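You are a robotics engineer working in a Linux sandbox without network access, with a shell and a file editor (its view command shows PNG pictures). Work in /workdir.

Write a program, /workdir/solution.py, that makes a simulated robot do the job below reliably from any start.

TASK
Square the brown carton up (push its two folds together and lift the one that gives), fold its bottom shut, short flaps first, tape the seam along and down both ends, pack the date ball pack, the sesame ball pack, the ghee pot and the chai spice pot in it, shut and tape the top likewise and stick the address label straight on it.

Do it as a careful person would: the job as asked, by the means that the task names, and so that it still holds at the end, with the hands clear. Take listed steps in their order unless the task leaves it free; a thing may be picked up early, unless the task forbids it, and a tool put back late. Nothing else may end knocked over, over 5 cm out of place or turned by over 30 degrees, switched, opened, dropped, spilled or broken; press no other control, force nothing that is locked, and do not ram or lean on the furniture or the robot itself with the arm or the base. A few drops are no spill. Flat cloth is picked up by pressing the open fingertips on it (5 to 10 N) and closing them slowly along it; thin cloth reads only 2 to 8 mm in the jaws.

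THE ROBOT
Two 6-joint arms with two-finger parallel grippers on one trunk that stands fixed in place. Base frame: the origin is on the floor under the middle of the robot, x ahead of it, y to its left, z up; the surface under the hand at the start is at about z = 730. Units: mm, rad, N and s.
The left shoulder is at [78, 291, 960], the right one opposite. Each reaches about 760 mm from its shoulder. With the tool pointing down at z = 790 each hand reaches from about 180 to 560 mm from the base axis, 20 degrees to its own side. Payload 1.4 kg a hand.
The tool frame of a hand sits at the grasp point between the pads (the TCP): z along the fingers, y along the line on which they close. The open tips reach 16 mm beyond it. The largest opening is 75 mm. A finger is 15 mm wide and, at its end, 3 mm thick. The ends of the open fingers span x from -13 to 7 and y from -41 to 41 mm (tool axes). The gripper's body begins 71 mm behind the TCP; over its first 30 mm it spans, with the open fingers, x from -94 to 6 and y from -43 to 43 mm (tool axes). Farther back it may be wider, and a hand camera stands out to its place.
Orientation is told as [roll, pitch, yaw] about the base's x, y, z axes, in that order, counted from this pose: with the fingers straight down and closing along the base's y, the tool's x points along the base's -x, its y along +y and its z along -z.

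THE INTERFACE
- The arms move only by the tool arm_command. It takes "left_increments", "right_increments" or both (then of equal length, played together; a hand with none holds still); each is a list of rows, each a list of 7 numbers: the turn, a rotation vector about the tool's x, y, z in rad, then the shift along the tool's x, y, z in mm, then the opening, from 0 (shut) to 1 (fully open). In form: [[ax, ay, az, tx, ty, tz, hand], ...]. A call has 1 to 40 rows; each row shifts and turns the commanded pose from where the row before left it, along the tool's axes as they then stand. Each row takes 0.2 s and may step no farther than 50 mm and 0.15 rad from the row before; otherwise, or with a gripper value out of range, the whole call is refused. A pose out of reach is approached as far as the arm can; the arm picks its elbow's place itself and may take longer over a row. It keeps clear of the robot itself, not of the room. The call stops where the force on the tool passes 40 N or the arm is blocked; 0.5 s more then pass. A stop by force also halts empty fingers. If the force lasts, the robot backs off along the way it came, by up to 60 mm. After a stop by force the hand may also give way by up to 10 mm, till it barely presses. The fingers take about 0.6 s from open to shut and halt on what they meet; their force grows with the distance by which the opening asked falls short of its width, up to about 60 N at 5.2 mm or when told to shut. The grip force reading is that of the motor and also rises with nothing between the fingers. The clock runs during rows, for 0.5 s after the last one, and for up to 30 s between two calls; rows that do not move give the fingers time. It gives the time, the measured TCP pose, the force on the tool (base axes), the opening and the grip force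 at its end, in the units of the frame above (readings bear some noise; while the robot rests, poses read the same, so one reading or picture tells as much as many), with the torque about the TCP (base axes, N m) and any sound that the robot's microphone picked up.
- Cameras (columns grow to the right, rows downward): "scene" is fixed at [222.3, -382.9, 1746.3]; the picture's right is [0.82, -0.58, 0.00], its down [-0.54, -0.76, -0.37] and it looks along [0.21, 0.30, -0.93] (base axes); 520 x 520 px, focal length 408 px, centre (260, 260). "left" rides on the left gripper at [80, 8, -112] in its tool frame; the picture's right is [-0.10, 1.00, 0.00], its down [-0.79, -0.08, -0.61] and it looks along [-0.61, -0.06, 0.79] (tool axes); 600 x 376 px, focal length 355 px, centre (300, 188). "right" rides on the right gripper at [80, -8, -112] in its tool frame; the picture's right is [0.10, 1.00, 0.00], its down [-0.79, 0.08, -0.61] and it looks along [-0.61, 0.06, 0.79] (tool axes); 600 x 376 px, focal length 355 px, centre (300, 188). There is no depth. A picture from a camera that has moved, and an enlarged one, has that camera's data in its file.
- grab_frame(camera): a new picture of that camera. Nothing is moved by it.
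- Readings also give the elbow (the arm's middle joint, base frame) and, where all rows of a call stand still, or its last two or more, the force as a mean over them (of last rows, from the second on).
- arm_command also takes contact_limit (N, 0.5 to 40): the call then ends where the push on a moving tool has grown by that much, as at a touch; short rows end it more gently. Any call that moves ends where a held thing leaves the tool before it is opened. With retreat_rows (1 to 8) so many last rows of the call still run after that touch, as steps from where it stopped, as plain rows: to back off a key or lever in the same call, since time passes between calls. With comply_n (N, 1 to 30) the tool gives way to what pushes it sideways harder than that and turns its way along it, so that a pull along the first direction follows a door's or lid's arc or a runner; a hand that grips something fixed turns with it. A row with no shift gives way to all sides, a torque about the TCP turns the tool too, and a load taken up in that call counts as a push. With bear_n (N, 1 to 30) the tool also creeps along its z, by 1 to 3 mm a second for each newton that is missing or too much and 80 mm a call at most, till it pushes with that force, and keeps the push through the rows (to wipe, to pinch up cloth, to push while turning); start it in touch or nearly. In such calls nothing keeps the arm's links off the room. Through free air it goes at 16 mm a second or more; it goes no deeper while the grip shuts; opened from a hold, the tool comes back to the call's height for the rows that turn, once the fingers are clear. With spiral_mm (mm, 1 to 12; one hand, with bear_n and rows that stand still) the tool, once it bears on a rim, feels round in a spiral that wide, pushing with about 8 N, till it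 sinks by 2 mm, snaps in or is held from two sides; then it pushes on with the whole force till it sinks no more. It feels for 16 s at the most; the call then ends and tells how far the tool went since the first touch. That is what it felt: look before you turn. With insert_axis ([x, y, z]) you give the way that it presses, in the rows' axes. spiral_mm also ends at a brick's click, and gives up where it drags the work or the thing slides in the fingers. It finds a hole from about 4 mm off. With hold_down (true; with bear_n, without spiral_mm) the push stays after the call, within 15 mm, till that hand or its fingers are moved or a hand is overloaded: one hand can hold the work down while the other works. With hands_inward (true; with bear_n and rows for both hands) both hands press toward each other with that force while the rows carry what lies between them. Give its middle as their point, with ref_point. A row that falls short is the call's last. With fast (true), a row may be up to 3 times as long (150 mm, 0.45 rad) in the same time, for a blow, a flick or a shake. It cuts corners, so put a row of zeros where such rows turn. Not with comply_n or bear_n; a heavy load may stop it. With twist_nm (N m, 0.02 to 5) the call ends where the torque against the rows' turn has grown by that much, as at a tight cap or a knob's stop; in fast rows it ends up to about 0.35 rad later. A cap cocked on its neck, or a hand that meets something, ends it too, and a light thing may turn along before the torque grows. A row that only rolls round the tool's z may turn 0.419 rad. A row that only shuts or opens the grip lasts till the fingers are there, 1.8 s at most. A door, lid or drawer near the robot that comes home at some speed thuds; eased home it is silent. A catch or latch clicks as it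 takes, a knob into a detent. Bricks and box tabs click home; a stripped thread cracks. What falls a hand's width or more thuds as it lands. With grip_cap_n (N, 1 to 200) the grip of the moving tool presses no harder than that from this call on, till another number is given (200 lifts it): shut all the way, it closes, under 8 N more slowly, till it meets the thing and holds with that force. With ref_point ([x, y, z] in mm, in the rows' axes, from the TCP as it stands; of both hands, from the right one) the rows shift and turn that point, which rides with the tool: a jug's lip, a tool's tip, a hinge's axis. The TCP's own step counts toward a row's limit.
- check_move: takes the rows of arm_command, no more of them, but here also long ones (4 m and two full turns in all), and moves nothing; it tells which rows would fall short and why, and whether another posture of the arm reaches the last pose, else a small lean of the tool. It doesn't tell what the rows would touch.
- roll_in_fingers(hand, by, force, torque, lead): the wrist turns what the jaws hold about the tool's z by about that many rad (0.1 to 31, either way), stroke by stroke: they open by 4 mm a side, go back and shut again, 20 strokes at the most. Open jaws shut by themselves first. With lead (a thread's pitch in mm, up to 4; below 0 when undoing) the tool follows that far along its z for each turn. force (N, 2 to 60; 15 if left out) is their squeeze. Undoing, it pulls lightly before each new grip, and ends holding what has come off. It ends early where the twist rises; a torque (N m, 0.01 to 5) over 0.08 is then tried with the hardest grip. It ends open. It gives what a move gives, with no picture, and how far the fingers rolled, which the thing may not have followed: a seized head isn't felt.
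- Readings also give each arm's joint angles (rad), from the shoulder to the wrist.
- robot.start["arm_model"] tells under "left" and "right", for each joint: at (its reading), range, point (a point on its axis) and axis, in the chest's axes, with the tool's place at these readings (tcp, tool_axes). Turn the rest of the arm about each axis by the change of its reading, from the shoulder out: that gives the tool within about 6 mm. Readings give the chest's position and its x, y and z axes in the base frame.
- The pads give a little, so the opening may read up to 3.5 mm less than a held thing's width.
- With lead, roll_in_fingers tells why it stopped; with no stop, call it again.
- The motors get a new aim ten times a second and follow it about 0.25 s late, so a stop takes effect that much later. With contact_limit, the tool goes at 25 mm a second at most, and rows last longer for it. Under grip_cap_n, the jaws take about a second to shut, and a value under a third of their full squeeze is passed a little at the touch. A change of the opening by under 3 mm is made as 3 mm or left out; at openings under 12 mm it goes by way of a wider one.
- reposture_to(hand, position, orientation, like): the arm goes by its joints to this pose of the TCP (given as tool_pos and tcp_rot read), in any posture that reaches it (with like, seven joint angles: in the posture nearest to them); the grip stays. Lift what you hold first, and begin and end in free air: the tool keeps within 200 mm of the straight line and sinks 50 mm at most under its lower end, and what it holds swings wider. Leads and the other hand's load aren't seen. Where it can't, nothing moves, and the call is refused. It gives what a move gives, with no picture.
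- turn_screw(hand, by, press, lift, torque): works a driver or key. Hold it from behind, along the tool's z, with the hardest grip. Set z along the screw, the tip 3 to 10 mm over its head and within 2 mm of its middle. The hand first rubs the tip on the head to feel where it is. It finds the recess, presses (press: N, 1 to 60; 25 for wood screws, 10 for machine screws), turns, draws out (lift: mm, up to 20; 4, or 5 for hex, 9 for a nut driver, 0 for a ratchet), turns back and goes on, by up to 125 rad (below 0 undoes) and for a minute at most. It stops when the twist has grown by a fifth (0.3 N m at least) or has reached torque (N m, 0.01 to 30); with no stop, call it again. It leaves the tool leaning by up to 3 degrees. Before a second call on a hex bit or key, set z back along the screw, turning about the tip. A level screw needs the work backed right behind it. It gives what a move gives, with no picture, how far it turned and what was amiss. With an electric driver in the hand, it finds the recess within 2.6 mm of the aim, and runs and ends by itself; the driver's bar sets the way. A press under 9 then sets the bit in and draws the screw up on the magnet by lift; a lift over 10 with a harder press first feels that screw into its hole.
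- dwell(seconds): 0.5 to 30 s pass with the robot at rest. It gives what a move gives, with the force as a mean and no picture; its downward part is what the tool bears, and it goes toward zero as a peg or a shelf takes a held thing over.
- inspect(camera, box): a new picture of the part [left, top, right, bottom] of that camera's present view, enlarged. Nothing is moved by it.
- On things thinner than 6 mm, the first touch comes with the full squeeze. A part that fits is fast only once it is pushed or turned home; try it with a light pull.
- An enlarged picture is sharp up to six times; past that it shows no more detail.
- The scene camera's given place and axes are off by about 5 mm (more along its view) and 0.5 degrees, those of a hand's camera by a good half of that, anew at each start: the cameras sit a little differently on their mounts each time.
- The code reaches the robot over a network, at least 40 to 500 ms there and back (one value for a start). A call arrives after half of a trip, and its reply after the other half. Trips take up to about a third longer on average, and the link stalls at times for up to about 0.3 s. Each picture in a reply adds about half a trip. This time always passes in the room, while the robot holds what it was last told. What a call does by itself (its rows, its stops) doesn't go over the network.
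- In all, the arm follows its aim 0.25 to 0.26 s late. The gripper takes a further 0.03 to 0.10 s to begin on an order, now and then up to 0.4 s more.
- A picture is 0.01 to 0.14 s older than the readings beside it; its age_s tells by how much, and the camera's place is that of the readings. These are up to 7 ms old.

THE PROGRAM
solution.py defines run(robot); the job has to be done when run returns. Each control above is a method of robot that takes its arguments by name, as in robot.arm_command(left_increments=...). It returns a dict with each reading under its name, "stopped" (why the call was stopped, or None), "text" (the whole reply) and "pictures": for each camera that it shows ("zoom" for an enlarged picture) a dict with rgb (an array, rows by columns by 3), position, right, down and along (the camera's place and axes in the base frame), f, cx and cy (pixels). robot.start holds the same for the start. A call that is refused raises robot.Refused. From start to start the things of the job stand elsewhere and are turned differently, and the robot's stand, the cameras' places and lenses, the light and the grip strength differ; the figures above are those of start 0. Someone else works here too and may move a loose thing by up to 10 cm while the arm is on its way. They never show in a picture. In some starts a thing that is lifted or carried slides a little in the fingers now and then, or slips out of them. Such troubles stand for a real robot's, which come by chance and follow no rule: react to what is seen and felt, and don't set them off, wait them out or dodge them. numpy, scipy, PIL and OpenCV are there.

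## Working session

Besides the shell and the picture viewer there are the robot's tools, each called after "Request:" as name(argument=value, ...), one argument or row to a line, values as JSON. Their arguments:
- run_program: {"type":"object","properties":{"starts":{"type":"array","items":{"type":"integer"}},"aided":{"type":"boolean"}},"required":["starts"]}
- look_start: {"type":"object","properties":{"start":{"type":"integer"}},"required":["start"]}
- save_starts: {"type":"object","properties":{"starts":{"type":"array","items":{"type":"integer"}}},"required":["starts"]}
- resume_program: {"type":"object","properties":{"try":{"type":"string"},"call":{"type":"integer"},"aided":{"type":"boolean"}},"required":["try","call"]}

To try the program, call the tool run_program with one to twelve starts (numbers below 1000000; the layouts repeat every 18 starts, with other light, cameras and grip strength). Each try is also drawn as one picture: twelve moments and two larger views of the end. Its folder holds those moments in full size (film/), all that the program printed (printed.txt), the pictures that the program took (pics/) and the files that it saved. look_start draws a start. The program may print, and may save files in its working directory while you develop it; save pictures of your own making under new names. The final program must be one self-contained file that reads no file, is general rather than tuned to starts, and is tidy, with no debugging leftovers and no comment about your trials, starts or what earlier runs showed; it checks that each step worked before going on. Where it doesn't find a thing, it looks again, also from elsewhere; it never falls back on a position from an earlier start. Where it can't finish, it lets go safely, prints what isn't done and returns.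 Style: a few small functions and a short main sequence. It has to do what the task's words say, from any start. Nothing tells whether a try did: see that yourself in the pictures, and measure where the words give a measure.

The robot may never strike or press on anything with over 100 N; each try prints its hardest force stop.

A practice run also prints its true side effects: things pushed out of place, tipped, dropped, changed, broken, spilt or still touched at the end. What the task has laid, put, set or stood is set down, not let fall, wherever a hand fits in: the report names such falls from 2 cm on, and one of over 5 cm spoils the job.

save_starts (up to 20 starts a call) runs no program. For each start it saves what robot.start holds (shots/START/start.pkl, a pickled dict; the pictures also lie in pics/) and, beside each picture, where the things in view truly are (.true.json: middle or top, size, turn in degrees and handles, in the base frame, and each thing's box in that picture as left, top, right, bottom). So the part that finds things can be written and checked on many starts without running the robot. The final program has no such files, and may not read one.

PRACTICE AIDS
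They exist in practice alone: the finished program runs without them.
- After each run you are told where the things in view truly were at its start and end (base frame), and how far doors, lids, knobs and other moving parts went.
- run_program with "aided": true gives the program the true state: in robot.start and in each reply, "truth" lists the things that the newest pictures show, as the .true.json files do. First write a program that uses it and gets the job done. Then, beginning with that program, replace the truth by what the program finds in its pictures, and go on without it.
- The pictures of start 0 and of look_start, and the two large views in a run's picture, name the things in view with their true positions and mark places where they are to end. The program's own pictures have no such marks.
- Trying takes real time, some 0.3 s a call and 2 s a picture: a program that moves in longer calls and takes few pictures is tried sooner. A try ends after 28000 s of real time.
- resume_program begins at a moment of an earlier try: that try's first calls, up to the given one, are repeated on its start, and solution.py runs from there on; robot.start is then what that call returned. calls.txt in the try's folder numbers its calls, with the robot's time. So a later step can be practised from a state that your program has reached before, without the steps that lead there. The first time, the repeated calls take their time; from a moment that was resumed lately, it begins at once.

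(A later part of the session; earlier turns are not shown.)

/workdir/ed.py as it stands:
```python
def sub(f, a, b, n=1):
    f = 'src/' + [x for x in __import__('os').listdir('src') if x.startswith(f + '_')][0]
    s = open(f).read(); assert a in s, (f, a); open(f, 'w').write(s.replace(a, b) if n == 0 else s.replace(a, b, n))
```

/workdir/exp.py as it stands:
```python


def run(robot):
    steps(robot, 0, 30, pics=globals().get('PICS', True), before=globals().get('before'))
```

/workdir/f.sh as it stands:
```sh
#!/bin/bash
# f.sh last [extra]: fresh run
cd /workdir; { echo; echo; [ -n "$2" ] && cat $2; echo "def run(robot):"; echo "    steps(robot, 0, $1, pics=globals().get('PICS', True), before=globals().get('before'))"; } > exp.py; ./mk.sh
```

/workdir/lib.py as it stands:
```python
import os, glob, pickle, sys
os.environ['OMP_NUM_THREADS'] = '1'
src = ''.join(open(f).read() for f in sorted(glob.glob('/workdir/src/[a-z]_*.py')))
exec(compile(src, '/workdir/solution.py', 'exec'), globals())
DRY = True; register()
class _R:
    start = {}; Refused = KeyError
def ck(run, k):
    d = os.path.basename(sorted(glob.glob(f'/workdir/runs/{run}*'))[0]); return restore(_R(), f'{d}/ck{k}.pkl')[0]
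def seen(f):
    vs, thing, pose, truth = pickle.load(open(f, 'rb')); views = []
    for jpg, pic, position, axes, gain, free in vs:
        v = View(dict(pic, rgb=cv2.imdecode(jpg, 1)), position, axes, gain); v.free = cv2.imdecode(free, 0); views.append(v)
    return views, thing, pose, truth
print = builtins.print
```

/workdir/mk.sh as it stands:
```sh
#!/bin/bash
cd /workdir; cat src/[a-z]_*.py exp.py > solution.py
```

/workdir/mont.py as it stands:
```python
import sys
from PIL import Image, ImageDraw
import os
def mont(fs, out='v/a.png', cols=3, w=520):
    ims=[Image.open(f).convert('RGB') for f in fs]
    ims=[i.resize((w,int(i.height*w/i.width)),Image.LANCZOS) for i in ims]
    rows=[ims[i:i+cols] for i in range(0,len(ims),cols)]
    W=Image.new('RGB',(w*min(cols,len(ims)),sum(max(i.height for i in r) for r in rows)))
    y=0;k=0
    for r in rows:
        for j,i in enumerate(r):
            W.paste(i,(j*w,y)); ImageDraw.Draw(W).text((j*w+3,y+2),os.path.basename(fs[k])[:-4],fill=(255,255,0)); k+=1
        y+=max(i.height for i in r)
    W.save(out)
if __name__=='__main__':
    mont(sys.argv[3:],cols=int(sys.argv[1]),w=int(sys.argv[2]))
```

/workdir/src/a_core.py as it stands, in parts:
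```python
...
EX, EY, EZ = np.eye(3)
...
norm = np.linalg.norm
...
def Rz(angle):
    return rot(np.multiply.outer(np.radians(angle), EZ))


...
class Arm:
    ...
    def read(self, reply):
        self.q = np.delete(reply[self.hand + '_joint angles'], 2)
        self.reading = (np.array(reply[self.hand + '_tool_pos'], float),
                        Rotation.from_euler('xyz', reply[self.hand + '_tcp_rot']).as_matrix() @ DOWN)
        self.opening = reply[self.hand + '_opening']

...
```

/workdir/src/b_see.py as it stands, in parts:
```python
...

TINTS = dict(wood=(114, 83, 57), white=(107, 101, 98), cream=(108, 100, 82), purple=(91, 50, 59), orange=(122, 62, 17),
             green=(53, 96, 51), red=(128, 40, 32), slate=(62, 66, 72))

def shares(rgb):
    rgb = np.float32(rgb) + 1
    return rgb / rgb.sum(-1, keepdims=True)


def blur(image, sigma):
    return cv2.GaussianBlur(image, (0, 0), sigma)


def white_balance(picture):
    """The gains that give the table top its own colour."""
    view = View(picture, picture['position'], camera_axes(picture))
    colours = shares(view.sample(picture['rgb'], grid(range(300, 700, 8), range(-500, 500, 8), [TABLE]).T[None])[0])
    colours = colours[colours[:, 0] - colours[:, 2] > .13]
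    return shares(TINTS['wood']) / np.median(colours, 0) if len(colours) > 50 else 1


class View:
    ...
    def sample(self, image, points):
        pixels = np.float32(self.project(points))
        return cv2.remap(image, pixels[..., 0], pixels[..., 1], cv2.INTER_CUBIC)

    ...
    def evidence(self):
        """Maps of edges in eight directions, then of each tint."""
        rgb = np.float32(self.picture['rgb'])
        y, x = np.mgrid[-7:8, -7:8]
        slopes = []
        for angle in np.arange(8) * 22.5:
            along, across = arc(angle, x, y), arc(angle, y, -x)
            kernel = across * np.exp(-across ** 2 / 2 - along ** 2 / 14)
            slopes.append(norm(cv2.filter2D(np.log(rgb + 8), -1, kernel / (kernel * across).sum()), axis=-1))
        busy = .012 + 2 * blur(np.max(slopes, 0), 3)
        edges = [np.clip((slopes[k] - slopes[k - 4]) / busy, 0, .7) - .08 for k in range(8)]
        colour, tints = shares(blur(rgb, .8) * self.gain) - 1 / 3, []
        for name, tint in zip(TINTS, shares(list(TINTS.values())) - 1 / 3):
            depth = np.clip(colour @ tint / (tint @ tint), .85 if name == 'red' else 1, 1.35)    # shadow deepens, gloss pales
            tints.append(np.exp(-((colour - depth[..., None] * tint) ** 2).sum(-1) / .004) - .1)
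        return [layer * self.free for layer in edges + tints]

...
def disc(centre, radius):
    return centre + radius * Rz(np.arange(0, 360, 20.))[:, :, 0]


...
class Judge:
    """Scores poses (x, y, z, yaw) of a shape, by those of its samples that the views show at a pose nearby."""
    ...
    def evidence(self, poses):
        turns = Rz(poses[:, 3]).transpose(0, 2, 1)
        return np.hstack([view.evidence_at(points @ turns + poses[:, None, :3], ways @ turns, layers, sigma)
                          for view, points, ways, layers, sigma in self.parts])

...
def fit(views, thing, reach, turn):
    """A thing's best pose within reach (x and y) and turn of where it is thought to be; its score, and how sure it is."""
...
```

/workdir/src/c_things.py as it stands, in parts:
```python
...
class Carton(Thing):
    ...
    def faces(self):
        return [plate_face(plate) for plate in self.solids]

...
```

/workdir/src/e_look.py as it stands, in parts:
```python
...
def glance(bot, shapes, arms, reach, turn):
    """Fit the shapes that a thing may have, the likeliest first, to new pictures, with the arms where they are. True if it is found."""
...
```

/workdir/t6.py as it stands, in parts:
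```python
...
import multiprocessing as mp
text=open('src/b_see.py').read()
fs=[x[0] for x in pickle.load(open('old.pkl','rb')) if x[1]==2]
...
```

```bash
cd /workdir && sed -n 45,62p runs/119_start417/log.txt | cut -c1-170; grep "NOT FOUND" runs/119_start415/log.txt runs/119_start429/log.txt | cut -c1-170; cd runs/119_start417; python3 ../../mont.py 3 520 fit80.jpg fit86.jpg fit89.jpg fit92.jpg fit95.jpg fit99.jpg; cd ../..; ls v; python3 - <<'E'
from lib import *
for r,n in (('119_start417',80),('117_start363',79),('109_start273',79),('119_start419',80)):
    m=re.findall(r'see (\d+) chai s sure (\S+)',open(f'runs/{r}/log.txt').read())[0]
    views,thing,pose,truth=seen(f'runs/{r}/see{m[0]}.pkl'); v=views[0]
    P=np.vstack([disc(pose[:3]+19*EZ,k) for k in (8,14,19)])[None]
    c=v.sample(v.picture['rgb'],P)[0]; j=Judge(views,thing.faces,thing.solids,pose,.5); e=j.evidence(pose[None])[0]
    print(r,m,np.median(c,0),(shares(np.median(c,0)*v.gain)-1/3).round(3).tolist(),e[j.tinted].mean().round(2),e[~j.tinted].mean().round(2),v.gain)
print((shares(TINTS['green'])-1/3).round(3).tolist())
E
```

```text
  see 181 carton sure 2.6 [ 328 -296  740  -22] moved [-92 -66   0 -22]
  T 181  []
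  see 182 tape g sure 3.0 [ 364 -568  759  -17] moved [-56 -18   0 -17]
  see 183 board sure 2.2 [292 122 736  13] moved [-13  56   0  13] true-seen [5 6 0] -0
  see 184 ghee p sure 4.3 [318 209 763   0] moved [ 14 144   0   0] true-seen [5 7 0] 13
  see 185 chai s sure 0.6 [230 189 761   0] moved [-75 124   0   0] true-seen [6 7 0] 13 NOT FOUND
  see 186 chai s sure 0.7 [231 190 761   0] moved [-74 125   0   0] true-seen [5 6 0] 13 NOT FOUND
  see 189 chai s sure 1.1 [231 189 761   0] moved [-73 124   0   0] true-seen [5 7 0] 13 NOT FOUND
  see 192 chai s sure 1.5 [231 190 761   0] moved [-73 124   0   0] true-seen [5 6 0] 13
#0 find the things @0 t557 cpu 77 m 0.07 s 999 g 23 
  T 193 s0 [('', ([362.0, -220.0, 732.0], -112.0)), ('left', 2.0)]
  see 198 tape g sure 2.6 [ 364 -566  759  -17] moved [0 2 0 0]
  grip 206 21.8 tilt 45 az -17 yaw -17 e [0.1 0.1 1.5]
  see 218 tape g sure 1.7 [ 342 -629  759  -16] moved [ 0 -2  0  1]
#1 make room beside the carton @193 t600 cpu 5 m 0.20 s 999 g 44 
  T 219 s1 [('', ([362.0, -219.0, 732.0], -112.0))]
  see 226 carton sure 2.0 [ 328 -294  740  -22] moved [-1  2  0  0]
  T 226  [('', ([362.0, -219.0, 732.0], -112.0)), ('left', 2.0)]
runs/119_start415/log.txt:  see 78 tape g sure 2.2 [ 321 -610  759    9] moved [-99 -60   0   9] NOT FOUND
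runs/119_start415/log.txt:  see 80 tape g sure 2.2 [ 321 -610  759    9] moved [-99 -60   0   9] NOT FOUND
runs/119_start429/log.txt:  see 72 date b sure 0.9 [390 289 761  41] moved [ 6 -8  0  0] true-seen [10 -2  0] -0 NOT FOUND
Tdate.png
Tlabel.png
Tleaf.png
Tses.png
a.png
cal19.pkl
cal2.pkl
cal23.pkl
cal3.pkl
cal8.pkl
d10.txt
d17.txt
det0.pkl
det1.pkl
dryA.txt
dryB.txt
lay.pkl
lay.png
mem.txt
scenes0.png
scenes1.png
119_start417 ('80', '0.7') [42. 55. 29.] [-0.017999999225139618, 0.09700000286102295, -0.07999999821186066] 0.09 0.38 [1.  1.  1.1]
117_start363 ('79', '2.8') [34. 54. 29.] [-0.052000001072883606, 0.12600000202655792, -0.07400000095367432] 0.55 0.42 [1. 1. 1.]
109_start273 ('79', '3.0') [48. 75. 38.] [-0.04899999871850014, 0.12600000202655792, -0.07699999958276749] 0.57 0.45 [1.  1.  1.1]
119_start419 ('78', '3.6') [36. 62. 32.] [-0.06199999898672104, 0.1379999965429306, -0.07599999755620956] 0.67 0.5 [1. 1. 1.]
[-0.06700000166893005, 0.14399999380111694, -0.07699999958276749]Traceback (most recent call last):
  File "/workdir/runs/119_start417/../../mont.py", line 16, in <module>
    mont(sys.argv[3:],cols=int(sys.argv[1]),w=int(sys.argv[2]))
    ~~~~^^^^^^^^^^^^^^^^^^^^^^^^^^^^^^^^^^^^^^^^^^^^^^^^^^^^^^^
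  File "/workdir/runs/119_start417/../../mont.py", line 14, in mont
    W.save(out)
    ~~~~~~^^^^^
    fp = builtins.open(filename, "w+b")
FileNotFoundError: [Errno 2] No such file or directory: 'v/a.png'
```

```bash
cd /workdir; d=runs/119_start417; python3 mont.py 3 520 $d/fit80.jpg $d/fit89.jpg $d/fit192.jpg runs/119_start415/fit78.jpg runs/119_start429/fit72.jpg $d/pics/$(ls $d/pics | grep -m1 scene.png)
```

```text
(no output)
```

View /workdir/v/a.png

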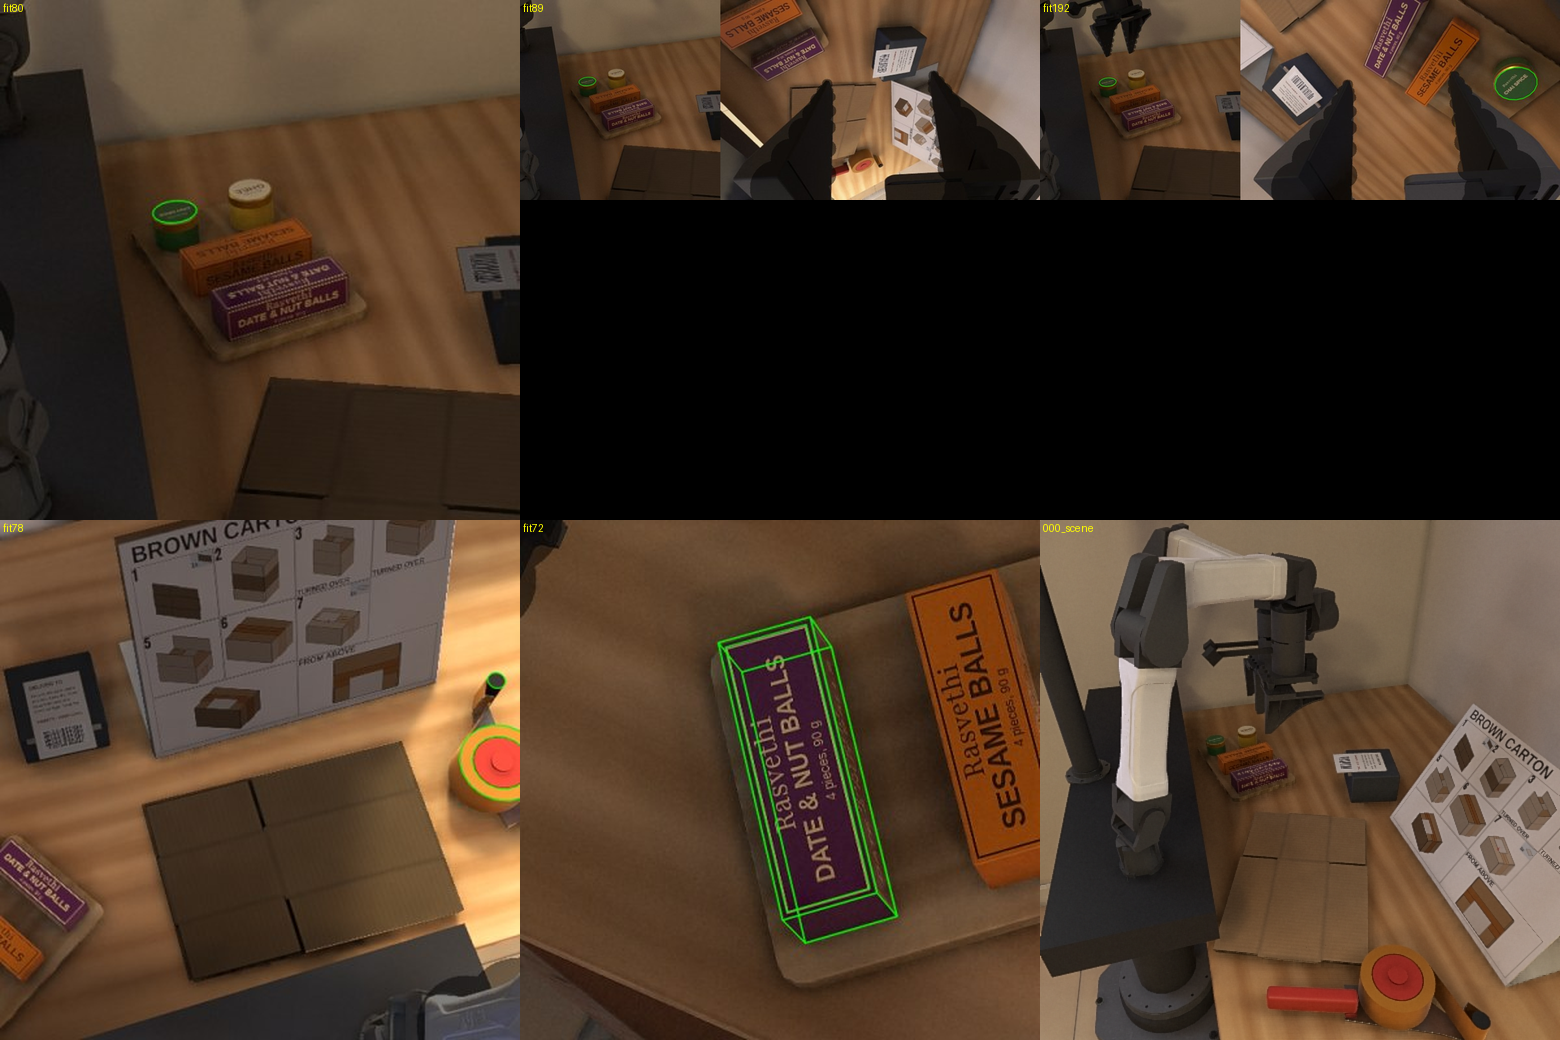

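```bash
cd /workdir; python3 - <<'E'
from ed import sub
sub('c', "    name, turn = 'carton', 30\n", "    name, turn, mass = 'carton', 30, 0\n")
E
cat > t7.py <<'E'
from lib import *
import multiprocessing as mp
def one(l):
    out=[]
    for m,name in re.findall(r'see (\d+) (leafle|label|date b|sesame|ghee p|chai s|board) sure',open(l).read())[:22]:
        try: views,thing,pose,truth=seen(l[:-7]+f'see{m}.pkl')
        except Exception: continue
        t=[t for t in truth or [] if t['name'].endswith(thing.name) and 'centre' in t]
        if t and thing.name!='leaflet' and norm(t[0]['centre'][:2]-pose[:2])>22: continue
        j=Judge(views,thing.faces,thing.solids,pose,.5); e=j.evidence(pose[None])[0]
        shown=np.concatenate([view.sample(view.free, points[None] @ Rz(pose[3]).T + pose[:3])[0] for view, points, *_ in j.parts])
        v=views[0]; top=thing.faces[-1][0]; P=(top.mean(0)+(top-top.mean(0))*np.linspace(.1,.85,8)[:,None,None]).reshape(1,-1,3)@Rz(pose[3]).T+pose[:3]
        c=(shares(np.median(v.sample(v.picture['rgb'],P)[0],0)*v.gain)-1/3)
        out.append((thing.name,l[5:17],m,len(views),*[round(float(e[k].sum()/max(shown[k].sum(),1)/n),1) for k,n in ((~j.tinted,.12),(j.tinted,.2))],np.round(c*1000).astype(int).tolist()))
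    return out
ls=sorted(glob.glob('runs/119_*/log.txt')+glob.glob('runs/117_*/log.txt')+glob.glob('runs/109_*/log.txt')+glob.glob('runs/103_*/log.txt'))
with mp.Pool(2) as P: r=sum(P.map(one,ls),[])
pickle.dump(r,open('t7.pkl','wb'))
for name in sorted({x[0] for x in r}):
    s=[x for x in r if x[0]==name]; print(name,len(s),'edge',sorted(x[4] for x in s)[:6],'tint median',np.median([x[5] for x in s]),'colour',np.median([x[6] for x in s],0))
    seenruns=set()
    for x in sorted(s,key=lambda x:x[5])[:14]:
        if x[1] not in seenruns and name!='board': print('    ',x[1:]); seenruns.add(x[1])
print({k:np.round((shares(v)-1/3)*1000).astype(int).tolist() for k,v in TINTS.items()})
E
time python3 t7.py
```

```text
board 44 edge [1.9, 2.0, 2.1, 2.1, 2.2, 2.2] tint median 0.0 colour [ 132.5   -5.5 -127. ]
chai spice pot 83 edge [2.3, 2.6, 2.8, 2.9, 3.0, 3.0] tint median 2.6 colour [-59. 133. -73.]
     ('119_start417', '95', 2, 3.0, 0.1, [-4, 78, -75])
     ('103_start255', '90', 2, 3.2, 0.4, [-12, 85, -73])
     ('103_start258', '763', 2, 4.3, 1.2, [-127, 186, -60])
     ('109_start286', '795', 2, 3.9, 1.2, [-9, -16, 25])
date ball pack 125 edge [1.5, 1.7, 2.0, 2.0, 2.0, 2.0] tint median 2.0 colour [ 120. -127.    7.]
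     ('109_start287', '73', 1, 3.0, 0.7, [127, -157, 31])
     ('109_start283', '604', 1, 2.8, 1.1, [120, -119, -1])
     ('117_start361', '73', 1, 2.7, 1.1, [119, -148, 29])
     ('117_start363', '618', 2, 2.7, 1.1, [83, -136, 53])
     ('117_start377', '71', 1, 3.3, 1.1, [124, -144, 20])
     ('119_start429', '72', 1, 3.2, 1.1, [114, -142, 27])
     ('103_start253', '608', 2, 3.0, 1.2, [114, -10, -104])
     ('103_start250', '72', 1, 2.6, 1.3, [129, -140, 10])
ghee pot 73 edge [2.9, 3.3, 3.3, 3.6, 3.7, 3.8] tint median 4.1 colour [ 35.   4. -40.]
     ('117_start369', '666', 2, 4.5, 1.1, [0, -11, 11])
     ('117_start377', '706', 2, 4.4, 3.0, [-4, -16, 21])
     ('103_start258', '726', 2, 4.3, 3.2, [62, -10, -52])
     ('109_start287', '699', 2, 4.1, 3.2, [-10, -20, 30])
     ('103_start250', '821', 2, 4.5, 3.3, [13, -17, 5])
     ('103_start251', '692', 2, 4.7, 3.3, [80, -4, -76])
     ('117_start376', '807', 2, 4.4, 3.3, [-12, -12, 24])
     ('109_start286', '723', 2, 4.5, 3.6, [3, -13, 10])
     ('117_start364', '746', 2, 3.3, 3.6, [21, 4, -25])
     ('119_start427', '77', 1, 4.7, 3.7, [24, 4, -28])
     ('109_start283', '715', 2, 4.6, 3.8, [26, 5, -31])
     ('117_start371', '694', 2, 4.0, 3.8, [25, 2, -28])
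label 115 edge [2.0, 2.1, 2.3, 2.4, 2.4, 2.4] tint median 3.0 colour [ 8. -7. -2.]
     ('103_start251', '1245', 2, 3.0, 2.3, [24, -7, -17])
     ('103_start260', '1254', 2, 2.1, 2.3, [22, -5, -17])
     ('109_start282', '1003', 2, 2.4, 2.3, [23, -9, -15])
     ('103_start245', '1101', 2, 2.5, 2.4, [16, -6, -10])
     ('103_start250', '4', 1, 3.1, 2.4, [13, -4, -9])
     ('109_start271', '1080', 2, 2.7, 2.4, [27, -3, -24])
     ('117_start377', '1056', 2, 2.6, 2.4, [18, -6, -12])
     ('117_start374', '4', 1, 3.1, 2.5, [15, -5, -10])
     ('109_start277', '4', 1, 3.4, 2.6, [13, -6, -7])
     ('109_start278', '1019', 2, 2.5, 2.6, [19, -7, -12])
     ('103_start258', '1117', 2, 2.6, 2.7, [25, -4, -21])
leaflet 94 edge [0.8, 0.9, 2.1, 2.3, 2.4, 2.7] tint median 3.5 colour [  9. -10.   0.]
     ('109_start287', '71', 1, 4.9, 3.0, [0, -14, 14])
     ('119_start427', '70', 1, 4.4, 3.2, [21, -6, -15])
     ('103_start253', '69', 1, 4.2, 3.3, [25, -14, -11])
     ('109_start286', '70', 1, 3.9, 3.3, [9, -15, 5])
     ('117_start362', '70', 1, 4.9, 3.3, [7, -13, 5])
     ('119_start417', '72', 1, 4.5, 3.3, [7, -13, 6])
     ('119_start429', '70', 1, 4.9, 3.3, [2, -12, 11])
     ('103_start250', '3', 1, 4.5, 3.4, [18, -9, -9])
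     ('103_start257', '73', 1, 4.4, 3.4, [13, -12, -1])
sesame ball pack 120 edge [1.8, 2.0, 2.0, 2.1, 2.1, 2.1] tint median 2.4 colour [ 272.  -27. -246.]
     ('109_start283', '641', 2, 2.8, 0.3, [23, -6, -17])
     ('117_start362', '587', 2, 2.7, 1.1, [140, -9, -131])
     ('103_start245', '685', 2, 3.2, 1.3, [308, -18, -290])
     ('103_start254', '613', 2, 2.5, 1.3, [34, -2, -32])
     ('117_start364', '6', 1, 2.6, 1.3, [272, -31, -241])
     ('117_start369', '600', 2, 2.9, 1.3, [47, 7, -54])
     ('117_start371', '632', 2, 2.6, 1.3, [269, -28, -241])
     ('103_start251', '619', 2, 3.3, 1.5, [110, -19, -91])
     ('103_start257', '6', 1, 3.1, 1.6, [246, -31, -215])
     ('109_start280', '6', 1, 2.1, 1.6, [266, -36, -230])
     ('119_start419', '6', 1, 2.9, 1.6, [262, -38, -223])
{'wood': [114, -6, -108], 'white': [16, -3, -13], 'cream': [39, 11, -50], 'purple': [120, -82, -38], 'orange': [270, -25, -245], 'green': [-67, 144, -77], 'red': [302, -131, -171], 'slate': [-23, -3, 26]}
real	2m18.871s
user	4m29.998s
sys	0m1.044s
```

```bash
cd /workdir; python3 - <<'E'
from ed import sub
sub('b', "purple=(91, 50, 59)", "purple=(90, 44, 64)")
sub('b', """slate=(62, 66, 72))
""", """slate=(62, 66, 72))
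PALEST = dict(purple=.9, green=.65, red=.85)     # gloss and print pale a tint; shadow deepens it
""")
sub('b', ".85 if name == 'red' else 1, 1.35)    # shadow deepens, gloss pales", "PALEST.get(name, 1), 1.35)")
E
sed -i 's/(leafle|label|date b|sesame|ghee p|chai s|board)/(date b|chai s)/' t7.py; time python3 t7.py
cat > t8.py <<'E'
from lib import *
import multiprocessing as mp
def one(l):
    out=[]
    for name,reach in (('date b',(300,500)),('chai s',230)):
        m=re.findall(rf'see (\d+) {name} sure \S+ \[.*?\] moved \[(.*?)\]',open(l).read())[0]
        views,thing,pose,truth=seen(l[:-7]+f'see{m[0]}.pkl'); thing.pose=pose-np.array(m[1].split(),float)
        p,score,sure=fit.__wrapped__(views,thing,reach,thing.turn); out.append((round(float(sure),1),np.round(p-pose,1)[[0,1,3]].tolist()))
    return l[5:17],out
with mp.Pool(2) as P:
    for r in P.imap(one,sorted(glob.glob('runs/119_*/log.txt')+glob.glob('runs/109_start28[37]/log.txt')+glob.glob('runs/103_start255/log.txt'))): print(r)
E
time python3 t8.py
```

```text
chai spice pot 91 edge [2.3, 2.6, 2.8, 2.9, 3.0, 3.0] tint median 3.3 colour [-55. 125. -73.]
     ('103_start255', '96', 2, 2.3, 1.6, [-16, 89, -73])
     ('103_start258', '763', 2, 4.3, 1.6, [-127, 186, -60])
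     ('117_start374', '705', 2, 4.2, 1.6, [-136, 210, -74])
     ('119_start417', '99', 2, 2.6, 1.7, [-8, 91, -83])
     ('109_start285', '788', 2, 2.9, 2.0, [-143, 213, -70])
     ('117_start360', '702', 2, 3.8, 2.0, [-118, 189, -71])
date ball pack 130 edge [1.5, 1.7, 2.0, 2.0, 2.0, 2.0] tint median 1.6 colour [ 119.  -125.5    7. ]
     ('109_start283', '604', 1, 2.8, 0.7, [120, -119, -1])
     ('119_start420', '5', 1, 2.9, 0.7, [127, -70, -57])
     ('103_start255', '718', 2, 3.4, 0.8, [103, -7, -96])
     ('103_start260', '5', 1, 2.2, 1.1, [129, -140, 11])
     ('109_start287', '73', 1, 3.0, 1.1, [127, -157, 31])
     ('117_start362', '550', 2, 3.1, 1.1, [15, -20, 5])
     ('117_start363', '618', 2, 2.7, 1.1, [83, -136, 53])
     ('119_start426', '5', 1, 2.3, 1.1, [120, -87, -33])
     ('103_start245', '652', 2, 2.8, 1.2, [123, -115, -8])
     ('103_start258', '591', 2, 3.0, 1.2, [160, -153, -6])
     ('109_start277', '5', 1, 2.1, 1.2, [50, -52, 1])
     ('109_start285', '589', 2, 1.5, 1.2, [46, -43, -3])
{'wood': [114, -6, -108], 'white': [16, -3, -13], 'cream': [39, 11, -50], 'purple': [119, -109, -10], 'orange': [270, -25, -245], 'green': [-67, 144, -77], 'red': [302, -131, -171], 'slate': [-23, -3, 26]}
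('103_start255', [(1.8, [0.2, 0.2, 0.3]), (2.8, [0.0, 0.2, 0.0])])
('109_start283', [(2.0, [-1.2, 4.0, -3.3]), (3.8, [-0.8, 0.5, 0.0])])
('109_start287', [(1.7, [-2.5, 2.0, 2.7]), (3.3, [0.2, 0.2, 0.0])])
('119_start415', [(1.5, [0.8, 1.0, 1.2]), (3.6, [-0.8, 0.2, 0.0])])
('119_start417', [(1.4, [0.8, -0.2, -0.3]), (2.1, [-0.2, -0.5, 0.0])])
('119_start419', [(1.7, [0.5, 0.2, -0.1]), (4.0, [-0.2, -0.5, 0.0])])
('119_start420', [(0.7, [0.5, -0.2, -1.3]), (3.8, [-0.2, 0.8, 0.0])])
('119_start421', [(1.6, [-0.5, 0.5, 0.2]), (4.0, [-1.0, 0.5, 0.0])])
('119_start422', [(1.7, [2.5, 0.5, 0.2]), (3.9, [-0.2, 0.2, 0.0])])
('119_start424', [(1.5, [2.8, 2.8, -181.0]), (4.1, [0.0, -0.2, 0.0])])
('119_start426', [(1.1, [0.2, 0.2, -0.3]), (4.0, [-0.5, 0.0, 0.0])])
('119_start427', [(1.7, [-0.5, -0.2, 0.3]), (3.4, [0.2, 1.0, 0.0])])
('119_start428', [(1.5, [4.2, -1.2, -0.1]), (3.9, [-0.2, 0.0, 0.0])])
('119_start429', [(1.6, [-6.2, 4.0, 7.0]), (4.0, [0.2, 0.5, 0.0])])
('119_start430', [(1.5, [0.2, 0.0, -2.2]), (4.0, [-0.2, 0.2, 0.0])])
real	1m11.940s
user	2m11.052s
sys	0m1.510s

real	0m23.989s
user	0m42.086s
sys	0m0.982s
```

```bash
cd /workdir; python3 - <<'E'
import numpy as np, re
from ed import sub
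T=dict(wood=(114, 83, 57), white=(107, 101, 98), cream=(108, 100, 82), purple=(91, 50, 59), orange=(122, 62, 17), green=(53, 96, 51), red=(128, 40, 32), slate=(62, 66, 72))
sh=lambda c:(np.array(c)+1.)/(np.sum(c)+3)-1/3
rgb=lambda t:tuple(int(v) for v in np.maximum(np.rint((t+1/3)*300-1),0))
P={k:(rgb(sh(v)*dict(green=.65,red=.85).get(k,1)),rgb(sh(v)*1.35)) for k,v in T.items()}
P['purple']=(rgb(np.array([.120,-.078,-.042])),rgb(np.array([.150,-.150,0])))
print(P)
t=open('src/b_see.py').read()
a,b=t.index('TINTS = dict('),t.index('def shares')
items=[f'{k}={v}' for k,v in P.items()]
t=t[:a]+'# Each tint runs from its palest, as gloss and print make it, to its deepest, as in shadow.\nTINTS = dict('+',\n             '.join(', '.join(items[i:i+3]) for i in range(0,8,3))+')\n\n\n'+t[b:]
a,b=t.index("        colour, tints = shares("),t.index("        return [layer * self.free")
t=t[:a]+'''        colour, tints = shares(blur(rgb, .8) * self.gain), []
        for pale, deep in shares(list(TINTS.values())):
            depth = np.clip((colour - pale) @ (deep - pale) / norm(deep - pale) ** 2, 0, 1)[..., None]
            tints.append(np.exp(-((colour - pale - depth * (deep - pale)) ** 2).sum(-1) / .004) - .1)
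'''+t[b:]
t=t.replace("shares(TINTS['wood'])","shares(TINTS['wood'][0])")
open('src/b_see.py','w').write(t)
E
sed -n 1,12p src/b_see.py; grep -n "TINTS" src/*.py | cut -c1-120; sed -i 's/(date b|chai s)/(date b)/; $d' t7.py; python3 t7.py;  python3 t8.py
```

```text
{'wood': ((133, 97, 67), (145, 96, 55)), 'white': ((104, 98, 95), (106, 98, 94)), 'cream': ((111, 102, 84), (115, 104, 79)), 'purple': ((135, 76, 86), (144, 54, 99)), 'orange': ((180, 92, 25), (208, 89, 0)), 'green': ((86, 127, 84), (72, 158, 68)), 'red': ((176, 66, 55), (221, 46, 30)), 'slate': ((92, 98, 107), (90, 98, 110))}


# ---------------------------------------------------------------- fitting shapes to pictures

# Each tint runs from its palest, as gloss and print make it, to its deepest, as in shadow.
TINTS = dict(wood=((133, 97, 67), (145, 96, 55)), white=((104, 98, 95), (106, 98, 94)), cream=((111, 102, 84), (115, 104, 79)),
             purple=((135, 76, 86), (144, 54, 99)), orange=((180, 92, 25), (208, 89, 0)), green=((86, 127, 84), (72, 158, 68)),
             red=((176, 66, 55), (221, 46, 30)), slate=((92, 98, 107), (90, 98, 110)))


def shares(rgb):
    rgb = np.float32(rgb) + 1
src/b_see.py:6:TINTS = dict(wood=((133, 97, 67), (145, 96, 55)), white=((104, 98, 95), (106, 98, 94)), cream=((111, 102,
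src/b_see.py:25:    return shares(TINTS['wood'][0]) / np.median(colours, 0) if len(colours) > 50 else 1
src/b_see.py:66:        for pale, deep in shares(list(TINTS.values())):
src/b_see.py:106:                    found.append([*(middle + (.85, .6, .75, .35)[len(found) // 2 % 4] * (p - middle)), 
date ball pack 130 edge [1.5, 1.7, 2.0, 2.0, 2.0, 2.0] tint median 2.4 colour [ 119.  -125.5    7. ]
     ('103_start255', '718', 2, 3.4, 0.7, [103, -7, -96])
     ('103_start253', '608', 2, 3.0, 1.4, [114, -10, -104])
     ('117_start363', '618', 2, 2.7, 1.4, [83, -136, 53])
     ('109_start287', '73', 1, 3.0, 1.6, [127, -157, 31])
     ('117_start362', '550', 2, 3.1, 1.6, [15, -20, 5])
     ('109_start286', '616', 2, 2.0, 1.7, [108, -156, 48])
     ('119_start430', '73', 1, 2.5, 1.7, [105, -131, 26])
     ('103_start250', '713', 2, 2.5, 1.8, [134, -147, 13])
     ('109_start273', '644', 2, 2.6, 1.8, [91, -122, 31])
     ('109_start283', '604', 1, 2.8, 1.8, [120, -119, -1])
('103_start255', [(2.4, [0.2, 0.2, 0.3]), (2.8, [0.0, 0.2, 0.0])])
('109_start283', [(2.2, [-1.2, -0.5, 0.9]), (3.7, [0.0, 1.2, 0.0])])
('109_start287', [(2.0, [-0.2, 0.5, -0.3]), (3.3, [0.2, 0.2, 0.0])])
('119_start415', [(2.1, [0.8, 0.2, 0.1]), (3.6, [-0.8, 0.2, 0.0])])
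('119_start417', [(2.4, [-0.8, -0.2, 0.9]), (2.1, [-0.2, -0.5, 0.0])])
('119_start419', [(2.2, [0.5, 0.2, 180.1]), (4.0, [-0.2, -0.5, 0.0])])
('119_start420', [(2.0, [0.5, -0.2, -1.3]), (3.8, [-0.2, 0.8, 0.0])])
('119_start421', [(2.3, [0.2, 0.5, 0.2]), (4.0, [-1.0, 0.5, 0.0])])
('119_start422', [(2.3, [0.2, 0.5, 0.8]), (3.9, [-0.2, 0.2, 0.0])])
('119_start424', [(2.0, [0.5, 1.2, -0.2]), (4.1, [0.0, -0.2, 0.0])])
('119_start426', [(2.4, [1.0, -0.5, 0.2]), (4.0, [-0.5, 0.0, 0.0])])
('119_start427', [(2.6, [-0.5, -0.2, 0.3]), (3.4, [0.2, 1.0, 0.0])])
('119_start428', [(2.5, [-1.8, 0.2, 0.5]), (4.0, [-0.2, 0.0, 0.0])])
('119_start429', [(2.0, [-0.2, 0.2, 0.3]), (4.0, [0.2, 0.5, 0.0])])
('119_start430', [(2.2, [0.2, 0.0, -2.2]), (4.0, [-0.2, 0.2, 0.0])])
```

```bash
cd /workdir; cat > t9.py <<'E'
from lib import *
bot=ck('117_start360',12); done=set()
for f in sorted(glob.glob('runs/117_start360/see*.pkl')):
    views,thing,pose,truth=seen(f); key=(type(thing).__name__,thing.name,len(views))
    if key in done: continue
    done.add(key); bot.scene_view=lambda *a: views[0]; bot.hand_view=lambda a: views[a]; thing.pose=pose
    globals()['fit']=getattr(fit,'__wrapped__',fit)
    print(key, glance.__wrapped__(bot,[thing],range(1,len(views)),20,5), np.round(thing.pose-pose,1))
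E
python3 t9.py; ./f.sh 30
```

```text
('Carton', 'carton', 1) True [0. 0. 0. 0.]
Traceback (most recent call last):
  File "/workdir/t9.py", line 8, in <module>
    print(key, glance.__wrapped__(bot,[thing],range(1,len(views)),20,5), np.round(thing.pose-pose,1))
               ~~~~~~~~~~~~~~~~~~^^^^^^^^^^^^^^^^^^^^^^^^^^^^^^^^^^^^^^
  File "/workdir/solution.py", line 922, in glance
    if norm(pose[:3] - shape.centre) > 25:
              ^^^^^^^^^^^^^^^^^^^^^^^^^^^^
  File "/workdir/solution.py", line 2150, in <lambda>
    return deco
    
  File "/workdir/solution.py", line 2186, in _
    return LOG['fits'][-1]
    
AttributeError: 'Thing' object has no attribute 'angle'
```

```bash
cd /workdir; sed -i "s/globals()\['fit'\]=/import lib; lib.fit=/" t9.py; python3 t9.py; ./f.sh 30
```

```text
('Carton', 'carton', 1) True [0. 0. 0. 0.]
('Thing', 'label', 2) True [-0.5  0.   0.  -0.3]
('Thing', 'label on the carton', 1) True [ 0.  0.  0. -0.]
('Tube', 'carton', 2) True [0. 0. 0. 0.]
('Thing', 'tape gun', 2) True [0. 0. 0. 0.]
('Carton', 'carton', 3) True [0. 0. 0. 0.]
('Thing', 'leaflet', 1) True [0. 0. 0. 0.]
('Carton', 'carton', 2) True [ 0.  0.  0. -0.]
('Thing', 'label', 1) True [0.5 0.  0.  0.8]
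('Thing', 'date ball pack', 1) True [0. 1. 0. 2.]
('Thing', 'date ball pack', 2) True [0. 0. 0. 0.]
('Thing', 'sesame ball pack', 2) True [0. 0. 0. 0.]
('Thing', 'sesame ball pack', 1) True [0.5 2.5 0.  1.6]
('Thing', 'ghee pot', 2) True [0.  0.  0.  1.2]
('Thing', 'chai spice pot', 2) True [ 0.5  0.   0.  20.2]
('Tube', 'carton', 1) True [0. 0. 0. 0.]
('Thing', 'tape gun', 1) True [0. 0. 0. 0.]
('Thing', 'board', 1) True [-0.5  0.   0.  -0. ]
('Thing', 'ghee pot', 1) True [ 0.5 -0.5  0.  -8.3]
('Thing', 'chai spice pot', 1) True [  0.    0.5   0.  -24.9]
('Tube', 'carton', 3) True [-0.5  0.   0.  -0.1]
```

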